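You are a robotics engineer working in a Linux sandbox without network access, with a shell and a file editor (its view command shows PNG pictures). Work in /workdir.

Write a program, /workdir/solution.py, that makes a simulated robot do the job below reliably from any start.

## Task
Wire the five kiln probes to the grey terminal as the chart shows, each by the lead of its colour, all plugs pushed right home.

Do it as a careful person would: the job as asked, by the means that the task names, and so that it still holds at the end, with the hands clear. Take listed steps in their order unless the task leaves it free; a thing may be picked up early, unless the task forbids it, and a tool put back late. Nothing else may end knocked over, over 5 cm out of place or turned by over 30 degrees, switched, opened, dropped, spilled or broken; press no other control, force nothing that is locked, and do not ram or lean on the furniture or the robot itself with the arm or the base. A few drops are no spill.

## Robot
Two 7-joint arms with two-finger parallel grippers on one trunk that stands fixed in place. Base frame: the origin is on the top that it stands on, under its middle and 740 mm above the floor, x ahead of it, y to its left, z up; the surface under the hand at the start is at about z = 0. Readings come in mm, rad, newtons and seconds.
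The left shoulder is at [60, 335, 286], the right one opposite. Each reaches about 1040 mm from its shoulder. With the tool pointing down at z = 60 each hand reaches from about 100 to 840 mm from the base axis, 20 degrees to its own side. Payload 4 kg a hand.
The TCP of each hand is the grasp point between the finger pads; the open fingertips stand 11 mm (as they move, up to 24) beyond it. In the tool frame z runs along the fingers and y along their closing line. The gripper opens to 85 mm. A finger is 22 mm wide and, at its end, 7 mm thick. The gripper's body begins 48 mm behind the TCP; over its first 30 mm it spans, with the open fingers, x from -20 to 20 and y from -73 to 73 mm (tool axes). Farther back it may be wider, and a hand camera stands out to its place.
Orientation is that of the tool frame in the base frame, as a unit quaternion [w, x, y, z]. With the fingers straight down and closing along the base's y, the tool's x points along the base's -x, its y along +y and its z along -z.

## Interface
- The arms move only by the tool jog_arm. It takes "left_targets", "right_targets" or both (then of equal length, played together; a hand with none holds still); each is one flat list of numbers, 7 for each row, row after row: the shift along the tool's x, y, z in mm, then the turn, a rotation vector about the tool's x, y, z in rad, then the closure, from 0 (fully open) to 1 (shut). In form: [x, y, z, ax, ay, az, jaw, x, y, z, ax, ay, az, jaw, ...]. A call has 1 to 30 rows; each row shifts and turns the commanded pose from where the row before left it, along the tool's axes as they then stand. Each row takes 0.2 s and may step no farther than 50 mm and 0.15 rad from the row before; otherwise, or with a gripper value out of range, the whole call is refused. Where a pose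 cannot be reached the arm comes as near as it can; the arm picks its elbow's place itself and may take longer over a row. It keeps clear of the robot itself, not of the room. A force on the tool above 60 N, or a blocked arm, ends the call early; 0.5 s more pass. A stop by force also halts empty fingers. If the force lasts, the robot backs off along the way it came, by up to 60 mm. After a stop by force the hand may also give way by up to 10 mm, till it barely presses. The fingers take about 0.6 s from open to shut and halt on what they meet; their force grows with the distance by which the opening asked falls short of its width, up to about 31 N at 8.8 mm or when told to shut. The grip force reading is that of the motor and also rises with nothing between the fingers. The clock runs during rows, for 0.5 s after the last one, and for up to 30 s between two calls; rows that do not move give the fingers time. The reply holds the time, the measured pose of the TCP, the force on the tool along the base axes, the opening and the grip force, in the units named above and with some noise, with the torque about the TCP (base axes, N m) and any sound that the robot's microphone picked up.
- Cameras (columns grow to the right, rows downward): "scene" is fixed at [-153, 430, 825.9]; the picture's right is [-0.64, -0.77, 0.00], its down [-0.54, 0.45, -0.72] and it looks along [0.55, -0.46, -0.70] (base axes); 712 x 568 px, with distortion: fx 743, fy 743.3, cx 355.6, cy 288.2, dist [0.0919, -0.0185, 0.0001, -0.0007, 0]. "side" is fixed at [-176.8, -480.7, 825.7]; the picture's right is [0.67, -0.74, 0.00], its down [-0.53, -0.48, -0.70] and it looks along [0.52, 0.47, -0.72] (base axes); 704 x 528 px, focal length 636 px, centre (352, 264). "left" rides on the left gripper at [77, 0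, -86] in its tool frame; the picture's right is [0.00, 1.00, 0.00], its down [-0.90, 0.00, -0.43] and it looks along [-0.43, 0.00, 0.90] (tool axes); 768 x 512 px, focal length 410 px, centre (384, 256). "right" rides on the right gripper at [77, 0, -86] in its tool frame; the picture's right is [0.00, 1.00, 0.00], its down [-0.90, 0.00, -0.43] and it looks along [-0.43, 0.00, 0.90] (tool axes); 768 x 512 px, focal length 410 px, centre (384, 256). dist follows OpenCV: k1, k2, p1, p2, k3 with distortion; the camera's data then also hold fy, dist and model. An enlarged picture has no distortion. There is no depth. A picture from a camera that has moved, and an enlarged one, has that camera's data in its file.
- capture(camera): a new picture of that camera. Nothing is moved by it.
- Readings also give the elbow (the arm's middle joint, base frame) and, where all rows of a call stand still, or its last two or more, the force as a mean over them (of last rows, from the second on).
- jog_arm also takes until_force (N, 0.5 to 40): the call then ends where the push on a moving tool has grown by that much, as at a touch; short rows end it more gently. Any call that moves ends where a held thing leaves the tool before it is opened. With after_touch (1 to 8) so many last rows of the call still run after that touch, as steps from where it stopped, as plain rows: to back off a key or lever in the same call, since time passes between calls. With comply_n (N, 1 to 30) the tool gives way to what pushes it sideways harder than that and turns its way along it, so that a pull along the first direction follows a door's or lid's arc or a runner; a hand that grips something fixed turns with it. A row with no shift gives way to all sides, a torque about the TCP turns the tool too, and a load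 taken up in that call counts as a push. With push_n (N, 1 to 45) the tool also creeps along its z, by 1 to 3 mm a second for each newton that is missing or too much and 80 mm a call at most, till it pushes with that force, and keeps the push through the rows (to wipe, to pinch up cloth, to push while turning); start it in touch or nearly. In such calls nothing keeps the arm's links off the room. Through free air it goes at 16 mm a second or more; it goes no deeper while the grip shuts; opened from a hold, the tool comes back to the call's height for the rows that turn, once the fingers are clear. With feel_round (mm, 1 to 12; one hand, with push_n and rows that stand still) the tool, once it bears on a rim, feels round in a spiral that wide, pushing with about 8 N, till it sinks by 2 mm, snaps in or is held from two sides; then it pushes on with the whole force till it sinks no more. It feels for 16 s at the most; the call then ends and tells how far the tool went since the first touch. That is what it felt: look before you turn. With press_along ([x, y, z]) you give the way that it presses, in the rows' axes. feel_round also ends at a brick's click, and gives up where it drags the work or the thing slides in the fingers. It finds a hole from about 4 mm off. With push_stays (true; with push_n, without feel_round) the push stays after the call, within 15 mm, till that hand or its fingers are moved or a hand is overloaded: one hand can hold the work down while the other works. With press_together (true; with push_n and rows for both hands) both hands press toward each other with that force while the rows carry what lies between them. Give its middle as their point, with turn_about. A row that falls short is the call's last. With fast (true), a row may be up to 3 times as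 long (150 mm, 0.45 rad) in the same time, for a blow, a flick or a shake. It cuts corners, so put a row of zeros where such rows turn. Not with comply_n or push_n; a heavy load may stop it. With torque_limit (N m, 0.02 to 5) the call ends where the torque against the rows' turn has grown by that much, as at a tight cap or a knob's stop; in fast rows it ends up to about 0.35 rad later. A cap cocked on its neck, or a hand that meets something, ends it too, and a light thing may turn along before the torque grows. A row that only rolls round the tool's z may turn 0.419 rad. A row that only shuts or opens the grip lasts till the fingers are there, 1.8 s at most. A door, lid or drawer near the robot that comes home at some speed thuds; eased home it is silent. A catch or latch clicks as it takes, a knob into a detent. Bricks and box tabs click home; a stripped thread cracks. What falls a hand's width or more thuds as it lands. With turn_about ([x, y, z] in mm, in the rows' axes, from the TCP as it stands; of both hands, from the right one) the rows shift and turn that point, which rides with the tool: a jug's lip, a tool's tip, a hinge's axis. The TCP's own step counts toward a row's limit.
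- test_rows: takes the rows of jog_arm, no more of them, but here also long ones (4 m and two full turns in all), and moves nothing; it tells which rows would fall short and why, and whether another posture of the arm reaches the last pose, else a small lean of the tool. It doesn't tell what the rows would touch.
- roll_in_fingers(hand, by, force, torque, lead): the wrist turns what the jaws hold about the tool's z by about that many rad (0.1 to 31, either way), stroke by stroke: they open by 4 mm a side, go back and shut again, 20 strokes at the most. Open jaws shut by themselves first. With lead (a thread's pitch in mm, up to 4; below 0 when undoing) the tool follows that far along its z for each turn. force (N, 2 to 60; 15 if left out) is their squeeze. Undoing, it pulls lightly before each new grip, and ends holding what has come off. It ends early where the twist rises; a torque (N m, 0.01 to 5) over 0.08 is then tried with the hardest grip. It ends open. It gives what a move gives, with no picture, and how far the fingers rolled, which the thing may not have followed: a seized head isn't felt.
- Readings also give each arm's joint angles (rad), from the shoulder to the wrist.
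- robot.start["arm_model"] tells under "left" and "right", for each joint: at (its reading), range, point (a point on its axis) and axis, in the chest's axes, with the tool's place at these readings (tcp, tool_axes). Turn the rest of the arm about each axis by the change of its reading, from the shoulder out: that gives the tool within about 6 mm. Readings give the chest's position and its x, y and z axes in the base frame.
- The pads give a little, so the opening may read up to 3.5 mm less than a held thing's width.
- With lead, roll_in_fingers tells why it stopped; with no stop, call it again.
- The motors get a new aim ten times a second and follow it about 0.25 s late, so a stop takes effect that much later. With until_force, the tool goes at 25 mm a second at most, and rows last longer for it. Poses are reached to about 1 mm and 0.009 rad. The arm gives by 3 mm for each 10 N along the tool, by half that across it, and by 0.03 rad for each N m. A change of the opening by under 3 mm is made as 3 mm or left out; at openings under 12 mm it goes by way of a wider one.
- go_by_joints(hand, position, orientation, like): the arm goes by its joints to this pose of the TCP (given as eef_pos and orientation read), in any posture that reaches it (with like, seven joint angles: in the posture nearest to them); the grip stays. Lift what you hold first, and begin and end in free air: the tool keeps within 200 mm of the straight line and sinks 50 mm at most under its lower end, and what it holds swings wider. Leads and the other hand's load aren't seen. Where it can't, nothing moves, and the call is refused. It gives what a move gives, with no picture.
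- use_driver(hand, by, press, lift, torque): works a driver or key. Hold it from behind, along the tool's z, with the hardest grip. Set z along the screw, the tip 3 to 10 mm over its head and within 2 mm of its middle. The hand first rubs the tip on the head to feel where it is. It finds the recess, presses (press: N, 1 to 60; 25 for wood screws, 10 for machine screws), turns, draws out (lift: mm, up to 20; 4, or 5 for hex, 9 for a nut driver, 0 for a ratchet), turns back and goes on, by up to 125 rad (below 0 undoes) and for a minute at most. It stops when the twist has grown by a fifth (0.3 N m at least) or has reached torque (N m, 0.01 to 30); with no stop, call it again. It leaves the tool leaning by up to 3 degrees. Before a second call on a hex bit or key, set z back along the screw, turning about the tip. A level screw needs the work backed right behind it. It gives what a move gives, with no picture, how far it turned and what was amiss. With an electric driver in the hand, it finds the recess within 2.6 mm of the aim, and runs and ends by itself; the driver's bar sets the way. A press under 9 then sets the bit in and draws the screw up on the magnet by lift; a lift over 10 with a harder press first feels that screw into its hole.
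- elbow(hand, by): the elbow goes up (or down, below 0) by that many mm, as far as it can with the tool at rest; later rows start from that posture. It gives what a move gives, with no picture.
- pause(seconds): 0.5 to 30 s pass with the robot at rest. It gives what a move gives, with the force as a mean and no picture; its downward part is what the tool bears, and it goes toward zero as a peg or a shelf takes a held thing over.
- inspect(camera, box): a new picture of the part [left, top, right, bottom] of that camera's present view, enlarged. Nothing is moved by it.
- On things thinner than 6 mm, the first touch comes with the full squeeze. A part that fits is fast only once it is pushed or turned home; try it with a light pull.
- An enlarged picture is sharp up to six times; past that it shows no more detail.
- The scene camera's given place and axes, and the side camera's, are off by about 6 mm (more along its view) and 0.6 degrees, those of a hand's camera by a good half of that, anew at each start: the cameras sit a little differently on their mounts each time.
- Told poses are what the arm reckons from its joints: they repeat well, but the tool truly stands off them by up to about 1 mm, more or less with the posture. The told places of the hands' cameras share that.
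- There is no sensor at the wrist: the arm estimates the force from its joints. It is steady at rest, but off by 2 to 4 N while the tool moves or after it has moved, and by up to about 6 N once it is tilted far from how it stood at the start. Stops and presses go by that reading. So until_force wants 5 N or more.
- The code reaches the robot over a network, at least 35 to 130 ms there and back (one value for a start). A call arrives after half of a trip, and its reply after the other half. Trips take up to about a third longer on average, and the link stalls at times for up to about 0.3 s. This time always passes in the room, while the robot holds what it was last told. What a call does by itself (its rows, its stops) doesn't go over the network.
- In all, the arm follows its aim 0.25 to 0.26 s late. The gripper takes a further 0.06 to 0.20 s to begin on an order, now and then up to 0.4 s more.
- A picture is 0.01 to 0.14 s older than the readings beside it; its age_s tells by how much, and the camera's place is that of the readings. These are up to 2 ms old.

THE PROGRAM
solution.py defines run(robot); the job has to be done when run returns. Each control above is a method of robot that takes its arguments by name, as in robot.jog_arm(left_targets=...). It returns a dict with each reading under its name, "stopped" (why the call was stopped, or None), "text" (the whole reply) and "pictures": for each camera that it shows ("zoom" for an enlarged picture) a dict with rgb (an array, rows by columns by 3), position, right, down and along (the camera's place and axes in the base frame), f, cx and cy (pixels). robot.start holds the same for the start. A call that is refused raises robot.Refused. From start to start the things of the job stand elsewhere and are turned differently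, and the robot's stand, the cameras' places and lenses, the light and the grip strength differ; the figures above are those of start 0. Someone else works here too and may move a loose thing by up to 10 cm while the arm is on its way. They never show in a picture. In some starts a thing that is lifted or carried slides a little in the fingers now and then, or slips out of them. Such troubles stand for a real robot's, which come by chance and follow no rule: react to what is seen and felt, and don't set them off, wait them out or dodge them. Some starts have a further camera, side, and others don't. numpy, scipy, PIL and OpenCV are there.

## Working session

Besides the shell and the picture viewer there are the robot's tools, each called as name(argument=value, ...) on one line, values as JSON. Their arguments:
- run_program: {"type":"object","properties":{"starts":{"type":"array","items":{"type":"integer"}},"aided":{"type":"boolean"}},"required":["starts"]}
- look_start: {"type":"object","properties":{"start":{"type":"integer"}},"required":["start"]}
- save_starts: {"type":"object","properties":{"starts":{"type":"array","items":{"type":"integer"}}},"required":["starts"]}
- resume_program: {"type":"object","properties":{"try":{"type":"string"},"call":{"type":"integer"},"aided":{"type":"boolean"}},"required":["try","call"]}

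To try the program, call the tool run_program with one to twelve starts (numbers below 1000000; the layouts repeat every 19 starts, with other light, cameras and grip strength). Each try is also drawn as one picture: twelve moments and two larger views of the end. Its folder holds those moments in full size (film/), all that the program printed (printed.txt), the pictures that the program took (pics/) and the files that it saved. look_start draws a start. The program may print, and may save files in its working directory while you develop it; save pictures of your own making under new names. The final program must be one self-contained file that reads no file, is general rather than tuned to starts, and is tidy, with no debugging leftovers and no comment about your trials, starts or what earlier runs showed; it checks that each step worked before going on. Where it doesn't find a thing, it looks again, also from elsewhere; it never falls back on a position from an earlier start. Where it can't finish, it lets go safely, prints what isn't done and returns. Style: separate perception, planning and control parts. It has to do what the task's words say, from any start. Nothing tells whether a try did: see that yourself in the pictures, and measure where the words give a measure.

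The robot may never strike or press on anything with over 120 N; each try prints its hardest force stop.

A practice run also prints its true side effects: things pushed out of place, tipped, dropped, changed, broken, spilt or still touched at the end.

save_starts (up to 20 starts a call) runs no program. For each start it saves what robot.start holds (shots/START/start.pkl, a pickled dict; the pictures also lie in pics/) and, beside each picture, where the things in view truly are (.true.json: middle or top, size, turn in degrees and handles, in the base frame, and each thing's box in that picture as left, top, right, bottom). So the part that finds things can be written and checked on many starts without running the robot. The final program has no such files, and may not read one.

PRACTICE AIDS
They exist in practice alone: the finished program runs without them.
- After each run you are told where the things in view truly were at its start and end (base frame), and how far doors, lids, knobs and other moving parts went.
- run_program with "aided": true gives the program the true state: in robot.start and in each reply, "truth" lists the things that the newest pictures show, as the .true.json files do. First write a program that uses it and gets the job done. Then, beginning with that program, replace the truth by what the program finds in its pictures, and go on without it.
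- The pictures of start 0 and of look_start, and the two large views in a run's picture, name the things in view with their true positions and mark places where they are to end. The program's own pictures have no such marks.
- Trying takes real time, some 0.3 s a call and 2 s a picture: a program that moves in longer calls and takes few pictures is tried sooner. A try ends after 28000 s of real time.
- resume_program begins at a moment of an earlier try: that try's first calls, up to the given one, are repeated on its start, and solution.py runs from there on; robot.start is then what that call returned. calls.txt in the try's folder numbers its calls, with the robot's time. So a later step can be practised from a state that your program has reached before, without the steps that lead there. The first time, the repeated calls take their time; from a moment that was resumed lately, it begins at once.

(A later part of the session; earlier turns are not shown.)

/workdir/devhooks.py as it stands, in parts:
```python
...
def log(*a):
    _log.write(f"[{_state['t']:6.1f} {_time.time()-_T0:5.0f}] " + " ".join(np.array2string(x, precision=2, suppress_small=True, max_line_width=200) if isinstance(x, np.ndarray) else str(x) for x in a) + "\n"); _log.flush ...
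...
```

View /workdir/view/a.png

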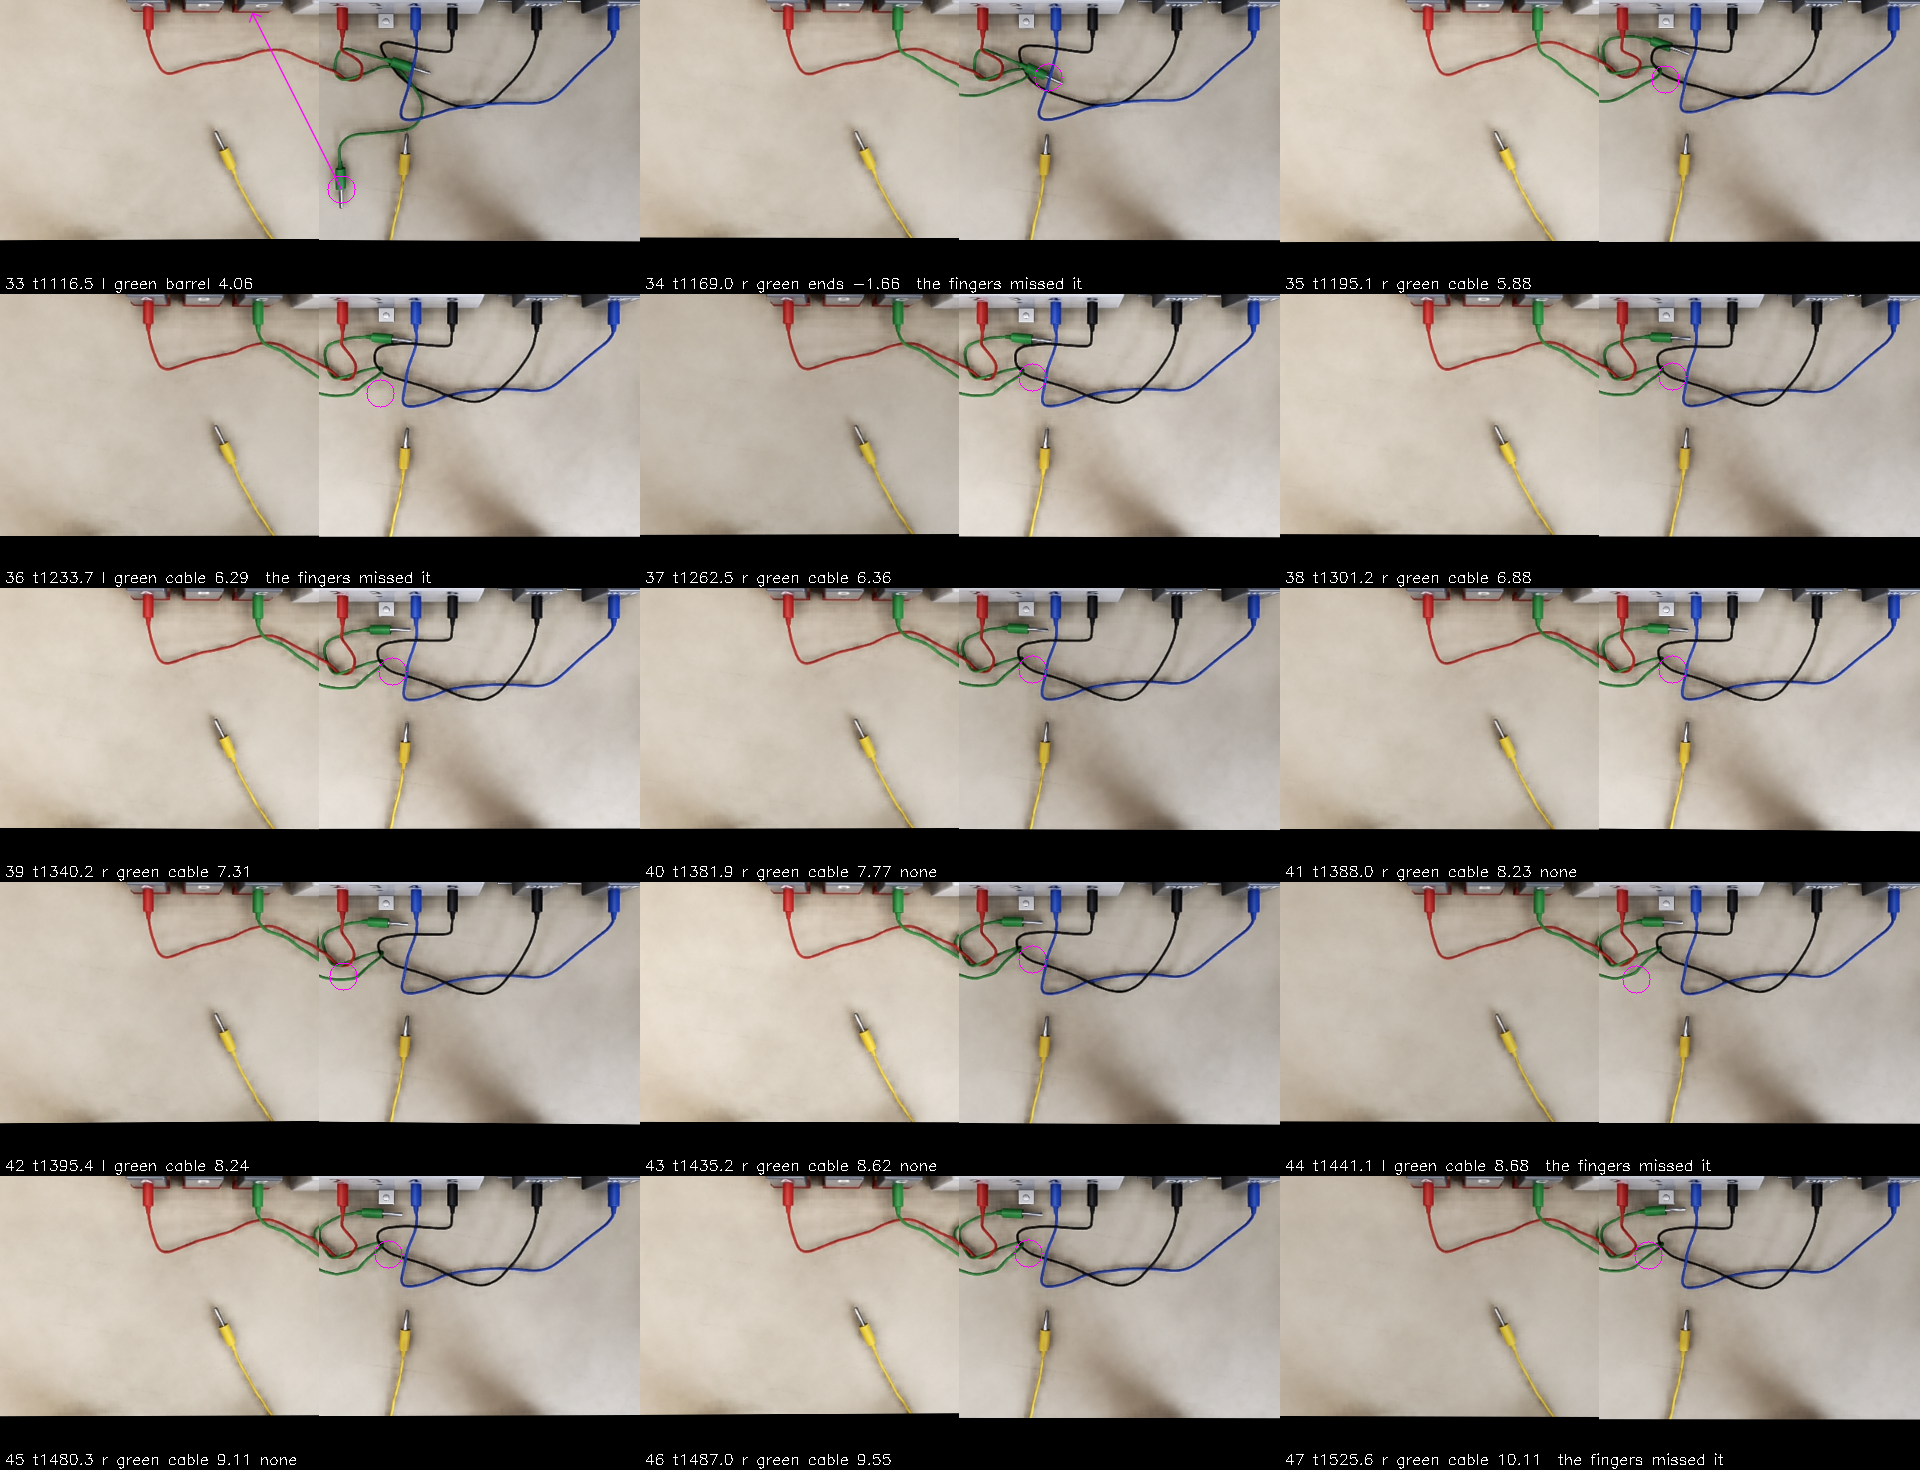

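```bash
cd /workdir && cat > st.sh <<'E'
#!/bin/bash
grep -E "STEP|PRINT|CHECK" runs/$1/log.txt | sed 's/| seen.*//; s/needs another try//; s/turn.*aside [-0-9]*//; s/ risk.*p/ p/; s/^\[ *\([0-9]*\)\.[0-9] *[0-9]*\]/\1/' | cut -c1-110 | awk '{printf "%d %s\n", (/STEP/? n++ : n-1), $0}' | awk -v a=$2 -v b=$3 '$1>=a && $1<=b'
E
chmod +x st.sh; ./st.sh 016_start32 14 62 | grep -v "CHECK.*\[\]"; grep -nE "above 60|over 60|blocked|stopped" runs/016_start32/log.txt | grep -v until_force | sed 's/ q \[[^]]*\]//' | cut -c1-200
```

```text
14 443 STEP right blue ends at [ 210. -316.] yaw -82  -> None cost 0.80 p064 
15 487 STEP right blue barrel at [204. -98.] yaw -78  -> [ 411. -371.] cost -0.95 p067 
15 519 PRINT The blue plug : test refusal.
16 556 STEP left green ends at [ 379. -321.] yaw -69  -> None cost 0.92 p071 
17 617 STEP left blue ends at [ 207. -143.] yaw -40  -> None cost 1.60 p074 
18 657 STEP right blue neck at [188. -41.] yaw 115  -> None cost 2.77 p077 
19 705 STEP right blue barrel at [187.  73.] yaw 1  -> [ 411. -371.] cost 2.21 p080 
19 741 PRINT The blue plug : it sits badly in the fingers.
20 776 STEP right blue barrel at [ 237. -141.] yaw -59  -> [ 411. -371.] cost 1.98 p084 
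20 806 PRINT The blue plug : it sits badly in the fingers.
21 841 STEP left blue ends at [ 214. -153.] yaw -87  -> None cost 2.83 p088 
22 881 STEP right blue barrel at [167. -74.] yaw -87  -> [ 411. -371.] cost 3.43 p091 
23 937 STEP left black ends at [ 363. -268.] yaw -70  -> None cost 0.26 p095 
23 953 PRINT The black plug : it slipped out of the fingers.
24 966 STEP right black ends at [ 356. -271.] yaw -65  -> None cost 1.08 p098 
24 979 PRINT The black plug : the fingers missed it.
25 996 STEP right green barrel at [ 303. -119.] yaw 118  -> None cost 1.24 p101 
26 1003 STEP right green barrel at [ 315. -146.] yaw -68  -> [408.  52.] cost 0.27 p104 
26 1027 PRINT The green plug : it sits badly in the fingers.
27 1058 STEP left green barrel at [214.  47.] yaw 11  -> [408. 152.] cost 2.81 p108 
28 1107 STEP left green barrel at [232.  20.] yaw 37  -> [408.  52.] cost -0.43 p112 
28 1131 PRINT The green plug : test refusal.
29 1163 STEP right green barrel at [209.  71.] yaw 36  -> None cost 0.90 p116 
30 1206 STEP right green barrel at [255.  56.] yaw 16  -> [408.  52.] cost -1.27 p119 
31 1213 STEP right green barrel at [256.  56.] yaw 23  -> [408.  52.] cost -0.50 p122 
31 1250 PRINT The green plug : it slipped out of the fingers.
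31 1266 CHECK p125 [('red', 29.0), ('green', 29.0), ('red', 29.5), ('green', -1.0)]
31 1266 CHECK p126 [('blue', 26.5), ('blue', 26.5)]
31 1268 CHECK p127 [('red', 30.0), ('green', 29.5), ('red', 29.0), ('green', 59.0)]
31 1268 CHECK p128 [('blue', 27.0), ('blue', 27.5)]
32 1291 STEP right green neck at [379.  50.] yaw -27  -> None cost 0.29 p130 
32 1302 PRINT The green plug : the fingers missed it.
33 1317 STEP left green neck at [374.  48.] yaw -17  -> None cost 0.84 p133 
34 1323 STEP left green neck at [378.  46.] yaw -22  -> None cost 2.69 p136 
35 1372 STEP left green neck at [ 228. -120.] yaw 68  -> None cost 3.91 p139 
35 1382 PRINT The green plug : the fingers missed it.
36 1397 STEP left green barrel at [ 229. -119.] yaw 68  -> [408.  50.] cost 4.18 p142 
36 1425 PRINT The green plug : it sits badly in the fingers.
37 1457 STEP right green barrel at [209.  65.] yaw 20  -> [408.  50.] cost 0.82 p146 
38 1465 STEP left green barrel at [212.  64.] yaw 31  -> [408.  50.] cost 2.63 p149 
38 1489 PRINT The green plug : it sits badly in the fingers.
39 1528 STEP right green barrel at [201.  62.] yaw -7  -> [408.  50.] cost 1.42 p153 
39 1569 PRINT The green plug : it slipped out of the fingers.
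39 1584 CHECK p156 [('red', 29.0), ('green', 28.5), ('red', 29.0), ('green', -1.0)]
39 1584 CHECK p157 [('blue', 26.5), ('blue', 27.0)]
39 1586 CHECK p158 [('red', 30.0), ('green', 29.0), ('red', 29.5), ('green', 60.0)]
39 1586 CHECK p159 [('blue', 27.0), ('blue', 27.0)]
40 1607 STEP right green barrel at [363.  54.] yaw -40  -> [408.  50.] cost 1.23 p161 
40 1639 PRINT The green plug : it slipped out of the fingers.
40 1654 CHECK p164 [('red', 29.0), ('green', 28.5), ('red', 29.0), ('green', -1.0)]
40 1654 CHECK p165 [('blue', 26.5), ('blue', 27.0)]
40 1655 CHECK p166 [('red', 30.0), ('green', 29.0), ('red', 29.0), ('green', 59.5)]
40 1655 CHECK p167 [('blue', 27.0), ('blue', 27.5)]
41 1676 STEP right green barrel at [373.  56.] yaw -34  -> [408.  50.] cost 2.66 p169 
42 1684 STEP right green barrel at [375.  52.] yaw -27  -> [408.  50.] cost 2.23 p172 
43 1691 STEP right green neck at [375.  52.] yaw -26  -> None cost 4.66 p175 
43 1701 PRINT The green plug : the fingers missed it.
44 1716 STEP right green barrel at [372.  56.] yaw -35  -> [408.  50.] cost 3.46 p178 
45 1723 STEP left green cable at [315.  99.] yaw 10  -> None cost 5.84 p181 
46 1763 STEP left green ends at [258.  83.] yaw -29  -> None cost 4.15 p184 
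47 1805 STEP left black pin at [127.  17.] yaw -169  -> None cost 5.14 p187 
48 1813 STEP left black neck at [166.  24.] yaw 14  -> None cost 4.51 p190 
49 1820 STEP right black pin at [137.  18.] yaw -171  -> None cost 4.56 p193 
49 1830 PRINT The black plug : the arm didn't get there.
50 1846 STEP right green ends at [164. -22.] yaw -90  -> None cost 4.93 p196 
51 1883 STEP right green ends at [205. -50.] yaw -101  -> None cost 5.53 p199 
52 1920 STEP right green cable at [165. -36.] yaw -125  -> None cost 5.72 p202 
53 1931 STEP right green barrel at [160. -50.] yaw -119  -> [408.  50.] cost 5.67 p205 
53 1970 PRINT The green plug : it slipped out of the fingers.
53 1984 CHECK p208 [('red', 29.0), ('green', 28.5), ('red', 29.0), ('green', -1.0)]
53 1984 CHECK p209 [('blue', 27.0), ('blue', 26.5)]
53 1986 CHECK p210 [('red', 30.0), ('green', 29.0), ('red', 29.0), ('green', 60.0)]
53 1986 CHECK p211 [('blue', 27.0), ('blue', 27.0)]
54 2007 STEP right green barrel at [371.  50.] yaw -34  -> [408.  50.] cost 5.22 p213 
55 2014 STEP right green barrel at [373.  47.] yaw -30  -> [408.  50.] cost 5.06 p216 
55 2046 PRINT The green plug : it slipped out of the fingers.
55 2060 CHECK p219 [('red', 28.5), ('green', 28.5), ('red', 29.0), ('green', 49.5)]
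55 2060 CHECK p220 [('blue', 26.5), ('blue', 26.5)]
55 2085 PRINT The green plug couldn't be pressed in: it slipped out of the fingers.
56 2099 STEP right black barrel at [162.  64.] yaw 175  -> [ 411. -266.] cost 1.80 p222 
56 2133 PRINT The black plug : test refusal.
57 2168 STEP right black barrel at [ 208. -101.] yaw -59  -> [ 411. -266.] cost 2.12 p226 
58 2217 STEP left black barrel at [262.  80.] yaw 82  -> [ 411. -150.] cost -1.35 p230 
59 2263 STEP left yellow ends at [134. 272.] yaw 81  -> None cost 3.00 p234 
59 2278 PRINT The yellow plug : it slipped out of the fingers.
60 2290 STEP right yellow ends at [ 113. -252.] yaw -89  -> None cost 3.74 p237 
60 2311 PRINT The yellow plug : it slipped out of the fingers.
61 2323 STEP right yellow barrel at [ 273. -182.] yaw -78  -> [408. -48.] cost 0.42 p240 
61 2345 PRINT The yellow plug : test refusal.
62 2377 STEP left yellow barrel at [207. -55.] yaw -16  -> [408. -48.] cost 1.45 p244 
1577:[2687.4  4667] #1183   jog l 24  [369.0, 200.3, 379.8] yaw 0.1 pitch -21.9 F [2.6, -1.6, -0.5] op 85.3 0.2 stopped in row 15 (right hand): the force on the tool passed 
1578:[2687.4  4667] #1183   jog r 24  [344.2, -109.9, 303.8] yaw -75.1 pitch -14.3 F [-3.7, 10.6, -15.9] op 18.5 0.8 stopped in row 15 (right hand): the force on the tool passed 
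1579:[2690.2  4677] #1184   jog r 11  [345.6, -126.2, 302.0] yaw -42.3 pitch -19.0 F [-2.1, 12.6, -17.5] op 21.3 3.2 stopped in row 7 (right hand): the force on the tool passed  
1582:[2696.9  4697] #1186   go_ r 0  [394.8, -187.7, 287.9] yaw 1.2 pitch -15.4 F [-5.2, 17.7, -22.2] op 85.3 0.0 stopped (right hand): the force on the tool passed its limit 
1584:[2701.4  4708] #1188   jog l 4  [373.2, 201.9, 376.8] yaw 0.1 pitch -20.5 F [0.0, -2.7, 0.6] op 85.3 0.1 stopped in row 4 (right hand): the force on the tool passed  
1585:[2701.4  4708] #1188   jog r 4  [377.3, -183.2, 300.8] yaw 2.7 pitch -19.5 F [-4.0, 13.6, -18.7] op 85.3 0.0 stopped in row 4 (right hand): the force on the tool passed  
1586:[2702.7  4711] #1189   jog r 3  [371.5, -188.0, 325.0] yaw 2.3 pitch -21.5 F [-0.7, 2.1, -0.5] op 85.3 0.1 stopped in row 3 (right hand): the force on the tool passed  
```

```bash
cd /workdir && ls && wc -l src/*.py && cat build.sh && cat x_fail.py
```

```text
__pycache__
black_cases.pkl
black_rows.pkl
build.sh
dev.py
devhooks.py
geo.py
ghosts_src.txt
ghosts_src_v3.txt
holds.pkl
holds_a.pkl
holds_b.pkl
kin.py
lg.sh
lib0.py
lib1.py
mem.sh
mont.py
o_v3.txt
pics
runs
shots
show.sh
solution.py
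src
src_v1
src_v2
src_v3
st.sh
start0
steps.py
sv.py
sw.py
t1.py
t10.py
t11.py
t12.py
t13.py
t14.py
t15.py
t16.py
t17.py
t18.py
t19.py
t2.py
t20.py
t21.py
t22.py
t23.py
t24.py
t25.py
t26.py
t27.py
t28.py
t3.py
t4.py
t5.py
t6.py
t7.py
t8.py
t9.py
t_collect.py
view
x_fail.py
x_half.py
x_ik.py
x_snag.py
  114 src/a_head.py
  164 src/b_view.py
  114 src/c_sockets.py
   86 src/d_chart.py
  193 src/e_table.py
   57 src/f_held.py
  301 src/g_plan.py
  151 src/h_hand.py
  402 src/i_job.py
 1582 total
#!/bin/bash
# build.sh final | dev [extra files]
cd /workdir
if [ "$1" = final ]; then cat src/[a-y]_*.py > solution.py; else shift; cat src/[a-y]_*.py "$@" devhooks.py > solution.py; fi
python3 -m py_compile solution.py && wc -l solution.py


_enter = enter
_seen = Counter()
def enter(hand, mouth, hold):
    key = int(round(mouth[1] / 25)); _seen[key] += 1
    if not any(_seen[k] > 1 for k in (key - 1, key, key + 1)) and sum(_seen[k] for k in (key - 1, key, key + 1)) == 1:
        raise Setback("test refusal")
    return _enter(hand, mouth, hold)
```

```bash
cd /workdir && cat src/i_job.py
```

```text
# ---------------------------------------------------------------------------
# Control: handling a plug
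# ---------------------------------------------------------------------------

TOUCH, TAUT, RIM_FORCE, SEAT_FORCES, PROOF_FORCE = 6, 20, 15, (25, 30, 35), 18
RIM_SEARCH = ((0, 0), (0, 2.5), (0, -2.5), (2.5, 0), (-2.5, 0), (0, 5), (0, -5))
RELEASE_GAP = 28.0
CASE_CLEARANCE = 16.5
CLEAR_HEIGHT = 290.0


def guard(row):
    """Once a lead is plugged in it can go taut, and a move has to stop at that."""
    return {"until_force": TAUT} if row.filled() else {}


def pick_up(hand, step, row):
    """Takes the plug, draws it out from under what may lie on it and lifts it. Gives the hold by the barrel."""
    pose = step.pose()
    above = backed_off(pose, 18)
    hand.gap = step.grip.gap
    hand.move(lifted(above, hand.tcp[2] - 10), above, stride=30)
    if hand.press(pose[:3] - hand.tcp, TOUCH) and step.grip is not BY_CABLE:
        hand.shift(-1.5 * hand.axes[:, 2])
    hand.grip(0)
    if not hand.holds(step.grip):
        hand.grip(step.grip.gap)
        raise Setback("the fingers missed it")
    hold = Hold((step.plug.xy - hand.tcp[:2]) @ heading(step.plug.yaw), hand.tcp[2] - BARREL_RADIUS)
    out = step.pose(step.grip.slide) if can_slide(step, row) else pose
    hand.move(lifted(out, out[2] + 12), lifted(out), stride=25, **guard(row))
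    return hold


def carry(hand, grip, goal, row):
    hand.move(*route(hand.side, hand.pose, lifted(goal)), goal, stride=32, **guard(row))
    if not hand.holds(grip):
        raise Setback(SLIPPED)


def set_down(hand, height, gap):
    if hand.press((height - hand.tcp[2]) * UP, TOUCH):
        hand.shift(1.5 * UP)
    hand.grip(gap)


def lay_down(hand, step, row):
    """Lays the held plug where the step has it."""
    pose = step.pose()
    carry(hand, step.grip, lifted(pose, pose[2] + 20), row)
    set_down(hand, pose[2] + (3 if step.grip is BY_ENDS else 0.5), step.grip.gap)


def haul(hand, end, row):
    """Draws the held cable, whose loose end lies there, into the open as far as it comes freely, and lays it down."""
    low = hand.pose
    low[2] = TIP_SHUT + 6
    start = hand.tcp
    if hand.press(into_the_open(hand.side, low, end, row)[:3] + 30 * UP - start, TOUCH):
        hand.shift(min(25 / (distance(start, hand.tcp) + 1e-6), 1.0) * (start - hand.tcp))
    set_down(hand, low[2], BY_CABLE.gap)


def line_up(hand, socket, expected):
    """Looks at the held plug and the socket before it. Gives the socket's mouth and the hold."""
    view = hand.zoom_on(grid((-STANDOFF - 82, 10), (-22, 22), (-6, 6)) + at_height(socket.xy, SOCKET_HEIGHT))
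    spots = socket_spots(view, socket.xy - 9, socket.xy + 9)
    mouth = max(spots, key=lambda spot: spot[1])[0] if spots else socket.xy
    hold = find_hold(view, expected, mouth)
    if hold.support < 0.3 or not (13 < hold.ahead < 28 and hold.below < TIP_SHUT - 0.5 and abs(hold.rise) < 0.16):
        raise Setback("it sits badly in the fingers")
    return mouth, hold


def enter(hand, mouth, hold):
    """Puts the pin's tip into the socket, feeling round it if it meets the rim."""
    for aside, higher in RIM_SEARCH:
        start = socket_pose(mouth, hold, 6) + (0, aside, higher, 0, 0)
        hand.move(start, stride=10)
        if not hand.press(16 * FORWARD, RIM_FORCE) or hand.tcp[0] - start[0] > 12:
            return
        hand.shift(-6 * FORWARD)
    raise Setback("the pin found no way in")


def seat(hand, face):
    """Pushes the held plug in till it goes no farther, and tells whether it snapped.

    If it slides so far in the fingers that they may bear on the case, they take it again farther back.
    """
    snapped = False
    for force in SEAT_FORCES:
        latched = snapped
        for push in (force, PROOF_FORCE):
            firm = hand.press((face + 12 - hand.tcp[0]) * FORWARD, push)
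            snapped |= hand.snapped
            if not firm:
                hand.shift(-10 * FORWARD)
        if not hand.holds(BY_BARREL):
            raise Setback(SLIPPED)
        if latched or snapped and face - hand.tcp[0] > CASE_CLEARANCE:
            break
        hand.grip(BY_BARREL.gap)
        hand.shift(min(face - 23 - hand.tcp[0], -1.0) * FORWARD)
        hand.grip(0)
    return snapped


def plug_in(hand, socket, hold, row):
    carry(hand, BY_BARREL, socket_pose(socket.xy, hold, STANDOFF), row)
    mouth, hold = line_up(hand, socket, hold)
    enter(hand, mouth, hold)
    socket.xy[1], socket.filled = hand.tcp[1], True
    if not seat(hand, mouth[0]):
        raise Setback("it didn't snap home")
    hand.grip(RELEASE_GAP)


def let_go(hand, row):
    """Sets down whatever the hand still holds, clear of the cases."""
    if hand.gap > 0:
        return
    if hand.opening > 0.5 and hand.tcp[2] > 45:
        if hand.tcp[2] < TRAVEL_HEIGHT - 20 and row.face - hand.tcp[0] < 65:
            hand.shift((row.face - 65 - hand.tcp[0]) * FORWARD)
        spot = hand.pose
        spot[2] = BARREL_RADIUS + (BY_ENDS.depth + 3 if hand.opening > 20 else BY_BARREL.depth)
        spot[3:] = hand.side * max(hand.side * spot[3], SPRING_BACK), 0.0
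        if row.face - spot[0] < NEAR_FACE or not in_reach(hand.side, spot):
            spot = into_the_open(hand.side, spot, spot[:2], row)
        way = [lifted(hand.pose), lifted(spot), lifted(spot, 60)]
        play({hand: hand.rows_through(way, stride=30)}, until_force=TAUT)
        set_down(hand, spot[2], hand.opening + 12)
    else:
        hand.grip(max(hand.opening + 12, BY_BARREL.gap))


def withdraw(hand, row):
    """Raises an empty hand till no lead can hang on it. If one does, the hand slackens it and turns out of it."""
    for yaw in np.radians((180, 90, 0, 180)):
        if not hand.press((CLEAR_HEIGHT - hand.tcp[2]) * UP, TAUT):
            return
        slack = np.array([row.face - 70, hand.tcp[1], TRAVEL_HEIGHT - 15, hand.pose[3], 0.0])
        play({hand: hand.rows_through([slack, (*slack[:3], hand.side * yaw, 0.0)])}, until_force=TAUT)


# ---------------------------------------------------------------------------
# Control: the job
# ---------------------------------------------------------------------------

MOST_STEPS, MOST_CHECKS = 90, 4


class Job:
    def __init__(self, robot):
        self.robot = robot
        self.hands = {name: Hand(robot, name) for name in SIDES}
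        self.row = None
        self.setbacks = Counter()
        self.close_looks = []

    def other(self, hand):
        return next(other for other in self.hands.values() if other is not hand)

    def stand(self, x, y, spread, z, pitch):
        """Holds the open hands side by side over the table."""
        travel({hand: (x, y + hand.side * spread, z, 0.0, np.radians(pitch)) for hand in self.hands.values()})
        if any(hand.gap < FULL_OPENING for hand in self.hands.values()):
            for hand in self.hands.values():
                hand.gap = FULL_OPENING
            play({hand: [hand.row()] for hand in self.hands.values()})
        return self.hands.values()

    def send(self, hand, pose):
        """Takes one hand to a pose and the other out of its way."""
        travel({self.other(hand): self.other(hand).parking, hand: pose})
        return hand.is_at(pose)

    def prepare(self):
        """Takes the working posture and finds out where the hand cameras truly sit."""
        for hand in self.hands.values():
            first = hand.view(self.robot.start["pictures"][hand.name])
            hand.rest()
            hand.mount.error = mount_error([first, hand.look()])

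    def locate_terminal(self):
        for x, spread, z, pitch in ((290, 120, 290, 22), (350, 220, 300, 28), (280, 250, 330, 12)):
            for hand in self.stand(x, 0, spread, z, pitch):
                terminal = find_terminal(hand.look())
                if terminal is not None:
                    return terminal
        raise Setback("the terminal wasn't found")

    def read_sockets(self, terminal, spread):
        sockets = []
        for hand in self.stand(max(terminal[0] - 150, 280), terminal[1], spread, 275, 25):
            for stretch in ((-40, spread - 40), (spread - 90, spread + 210)):
                low, high = sorted(terminal[1] + hand.side * np.array(stretch))
                view = hand.zoom_on(grid([terminal[0]], (low, high), (20, 100)))
                sockets += find_sockets(view, terminal, low, high)
        return sockets

    def read_wiring(self, terminal, aside, pitch):
        hand = self.hands["left" if terminal[1] + aside > 0 else "right"]
        self.send(hand, (terminal[0] - 70, terminal[1] + aside, 400, 0.0, np.radians(pitch)))
        view = hand.look()
        bars = find_bars(view, terminal[0])
        return read_chart(hand.zoom(box_round_bars(view, bars)), terminal[0]) if bars else None

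    def study(self):
        """Finds all sockets and, from the chart, the colour of the lead for each."""
        terminal = self.locate_terminal()
        sockets = []
        for spread, aside, pitch in ((210, 0, 37), (280, -120, 43), (160, 120, 32), (240, -60, 48)):
            fresh = self.read_sockets(terminal, spread)
            sockets = [socket for k, socket in enumerate(fresh + sockets)
                       if all(distance(socket.xy, other.xy) > 20 for other in (fresh + sockets)[:k])]
            chart = self.read_wiring(terminal, aside, pitch)
            named = chart and match_labels(chart, sockets)
            if named:
                self.row = Row(named)
                return
        raise Setback("the chart and the sockets' labels couldn't be matched")

    def rest(self):
        for hand in sorted(self.hands.values(), key=lambda hand: abs(hand.tcp[1])):
            hand.rest()

    def map_table(self, back, spread, z, pitch):
        """Maps the table from both hands, whose arms are first unwound if they need it."""
        viewpoint = self.row.face - back, 0, spread, z, pitch
        if any(hand.is_wound_up() for hand in self.stand(*viewpoint)):
            self.rest()
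            self.stand(*viewpoint)
        low, high = (30, self.row.middle - TABLE_HALF_WIDTH), (self.row.face, self.row.middle + TABLE_HALF_WIDTH)
        return [TableMap(hand.look(), low, high, 1.0, self.row.hides) for hand in self.hands.values()]

    def feasible(self, step, put=None):
        """Whether the arm can take the step's plug to its socket, or lay it down as put has it."""
        hand, pose = self.hands[step.hand], step.pose()
        path = [*route(hand.side, hand.pose, lifted(pose)), pose, lifted(pose)]
        if step.socket:
            before, home = (socket_pose(step.socket.xy, USUAL_HOLD, gap) for gap in (STANDOFF, -PIN_LENGTH))
            path += [*route(hand.side, lifted(pose), lifted(before)), before, home]
        elif put:
            path += [*route(hand.side, lifted(pose), lifted(put.pose())), put.pose()]
        return hand.can_follow(path, self.other(hand))

    def best(self, steps):
        return next(filter(self.feasible, sorted(steps, key=lambda step: step.cost)[:40]), None)

    def choose(self):
        """The best next step, with the maps and plugs behind it. Missing plugs are sought from other places."""
        tables = []
        for viewpoint in ((40, 200, 380, -22), (30, 290, 290, -35), (60, 110, 330, -12)):
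            tables += self.map_table(*viewpoint)
            plugs = loose_plugs(tables, self.close_looks, self.row)
            steps = plug_steps(plugs, self.row, self.setbacks)
            if len(plugs) == len(self.row.empty()) or any(step.cost < 3 for step in steps):
                break
        step = self.best(step for step in steps if step.cost < 5)
        if not step:
            steps = [step for step in steps if step.cost >= 5]
            step = self.best(steps + cable_steps(tables[:2], plugs, self.row, self.setbacks))
        return step, tables, plugs

    def look_closely(self, hand, step):
        """The step, set right by a picture from just over its plug, or None if that asks for another step."""
        pose, aim = step.pose(), step.plug
        if not self.send(hand, backed_off(pose, (TRAVEL_HEIGHT - pose[2]) / np.cos(pose[4]))):
            raise Setback("the arm didn't get there")
        table = TableMap(hand.look(), aim.middle - 100, aim.middle + 100, 0.5, self.row.hides)
        self.close_looks.append(table)
        others = [plug for plug in table.plugs if plug.score > 0.5]
        for plug in table.stretches(aim.colour) if step.grip is BY_CABLE else table.plugs:
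            turned = abs(wrap(plug.yaw - aim.yaw))
            if plug.colour == aim.colour and distance(plug.middle, aim.middle) < 30 and turned < 0.7:
                seen = replace(step, plug=plug)
                risk = grip_risk(seen, others, self.row)
                if abs(seen.pose()[3] - pose[3]) < 0.8 and risk < step.risk + len(self.close_looks) + 0.5:
                    return seen
        return None

    def insert(self, hand, step):
        colour = step.plug.colour
        plug_in(hand, step.socket, pick_up(hand, step, self.row), self.row)
        self.setbacks = Counter({key: count for key, count in self.setbacks.items() if colour not in key})

    def move_aside(self, hand, step, tables, plugs):
        places = islice(free_places(step, tables, plugs, self.row), 15)
        put = next((put for put in places if self.feasible(step, put)), None)
        if not put:
            raise Setback("there is no free place within reach")
        self.setbacks[step.plug.colour] += 1
        pick_up(hand, step, self.row)
        lay_down(hand, put, self.row)

    def draw_out(self, hand, step, plugs):
        """Hauls on a cable. A plug that wasn't seen is taken to lie by the cases."""
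        spot = step.plug.middle
        ends = [plug.middle for plug in plugs if plug.colour == step.plug.colour]
        if len(ends) < len(self.row.empty(step.plug.colour)):
            ends = [np.array([self.row.face - 40, spot[1]])]
        self.setbacks[step.key] += 0.3
        pick_up(hand, step, self.row)
        haul(hand, min(ends, key=lambda end: distance(end, spot)), self.row)

    def make(self, step, tables, plugs):
        hand, in_doubt = self.hands[step.hand], False
        try:
            seen = self.look_closely(hand, step)
            if not seen:
                self.setbacks[step.key] += 0.3
                return
            self.close_looks = []
            if step.socket:
                self.insert(hand, seen)
            elif step.grip is BY_CABLE:
                self.draw_out(hand, seen, plugs)
            else:
                self.move_aside(hand, seen, tables, plugs)
        except (Setback, self.robot.Refused) as setback:
            print(f"The {step.plug.colour} plug needs another try: {setback}.")
            self.setbacks[step.key] += 1
            let_go(hand, self.row)
            in_doubt = step.socket in self.row.filled()
        if len(self.row.filled()) > 1:
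            withdraw(hand, self.row)
        if in_doubt:
            self.check()

    def check(self):
        """Looks down on the sockets. Notes plugs that are out, presses in those that stand proud."""
        middle, face = self.row.middle, self.row.face
        gaps = {}
        for ahead, spread in ((20, 190), (55, 120), (0, 250)):
            if len(gaps) == len(self.row.filled()):
                break
            for hand in self.stand(face + ahead, middle, spread, 300, -20):
                sockets = [socket for socket in self.row.filled() if hand.side * (socket.xy[1] - middle) >= 0]
                ends = barrel_ends(hand.look(), sockets, face)
                usual = np.median(list(ends.values())) if len(ends) > 2 else BARREL_LENGTH
                gaps = {socket: end - usual for socket, end in ends.items()} | gaps
        for socket in self.row.filled():
            socket.filled = socket in gaps
        proud = [socket for socket, gap in gaps.items() if gap > 2.5]
        for socket in proud:
            self.press_in(socket, gaps[socket])
        return not proud and not self.row.empty()

    def press_in(self, socket, gap):
        hand = self.hands["left" if socket.xy[1] > 0 else "right"]
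        pose = socket_pose(socket.xy, USUAL_HOLD, gap - PIN_LENGTH)
        try:
            self.send(hand, lifted(pose))
            hand.gap = RELEASE_GAP
            hand.move(lifted(pose), lifted(pose, pose[2] + 18), stride=20)
            hand.press(pose[:3] - hand.tcp, TOUCH)
            hand.grip(0)
            socket.filled = hand.holds(BY_BARREL)
            if socket.filled:
                seat(hand, socket.xy[0])
        except Setback as setback:
            print(f"The {socket.colour} plug couldn't be pressed in: {setback}.")
        hand.grip(RELEASE_GAP)
        withdraw(hand, self.row)

    def wire(self):
        self.rest()
        checks = 0
        for _ in range(MOST_STEPS):
            step, tables, plugs = self.choose() if self.row.empty() else (None, [], [])
            if step:
                self.make(step, tables, plugs)
                continue
            if self.check():
                return
            checks += 1
            self.close_looks = []
            if checks == MOST_CHECKS:
                break
        missing = [f"the {socket.colour} lead isn't in at the {'terminal' if socket.on_terminal else 'probe'}"
                   for socket in self.row.empty()]
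        raise Setback(", ".join(missing) or "a plug still seems to stand proud")

    def stand_clear(self):
        with suppress(self.robot.Refused):
            for hand in self.hands.values():
                let_go(hand, self.row)
            self.stand(400, 0, 220, 350, -10)


def run(robot):
    job = Job(robot)
    try:
        job.prepare()
        job.study()
        job.wire()
        print("All five probes are wired.")
    except (Setback, robot.Refused) as trouble:
        print(f"Not done: {trouble}.")
    job.stand_clear()
```

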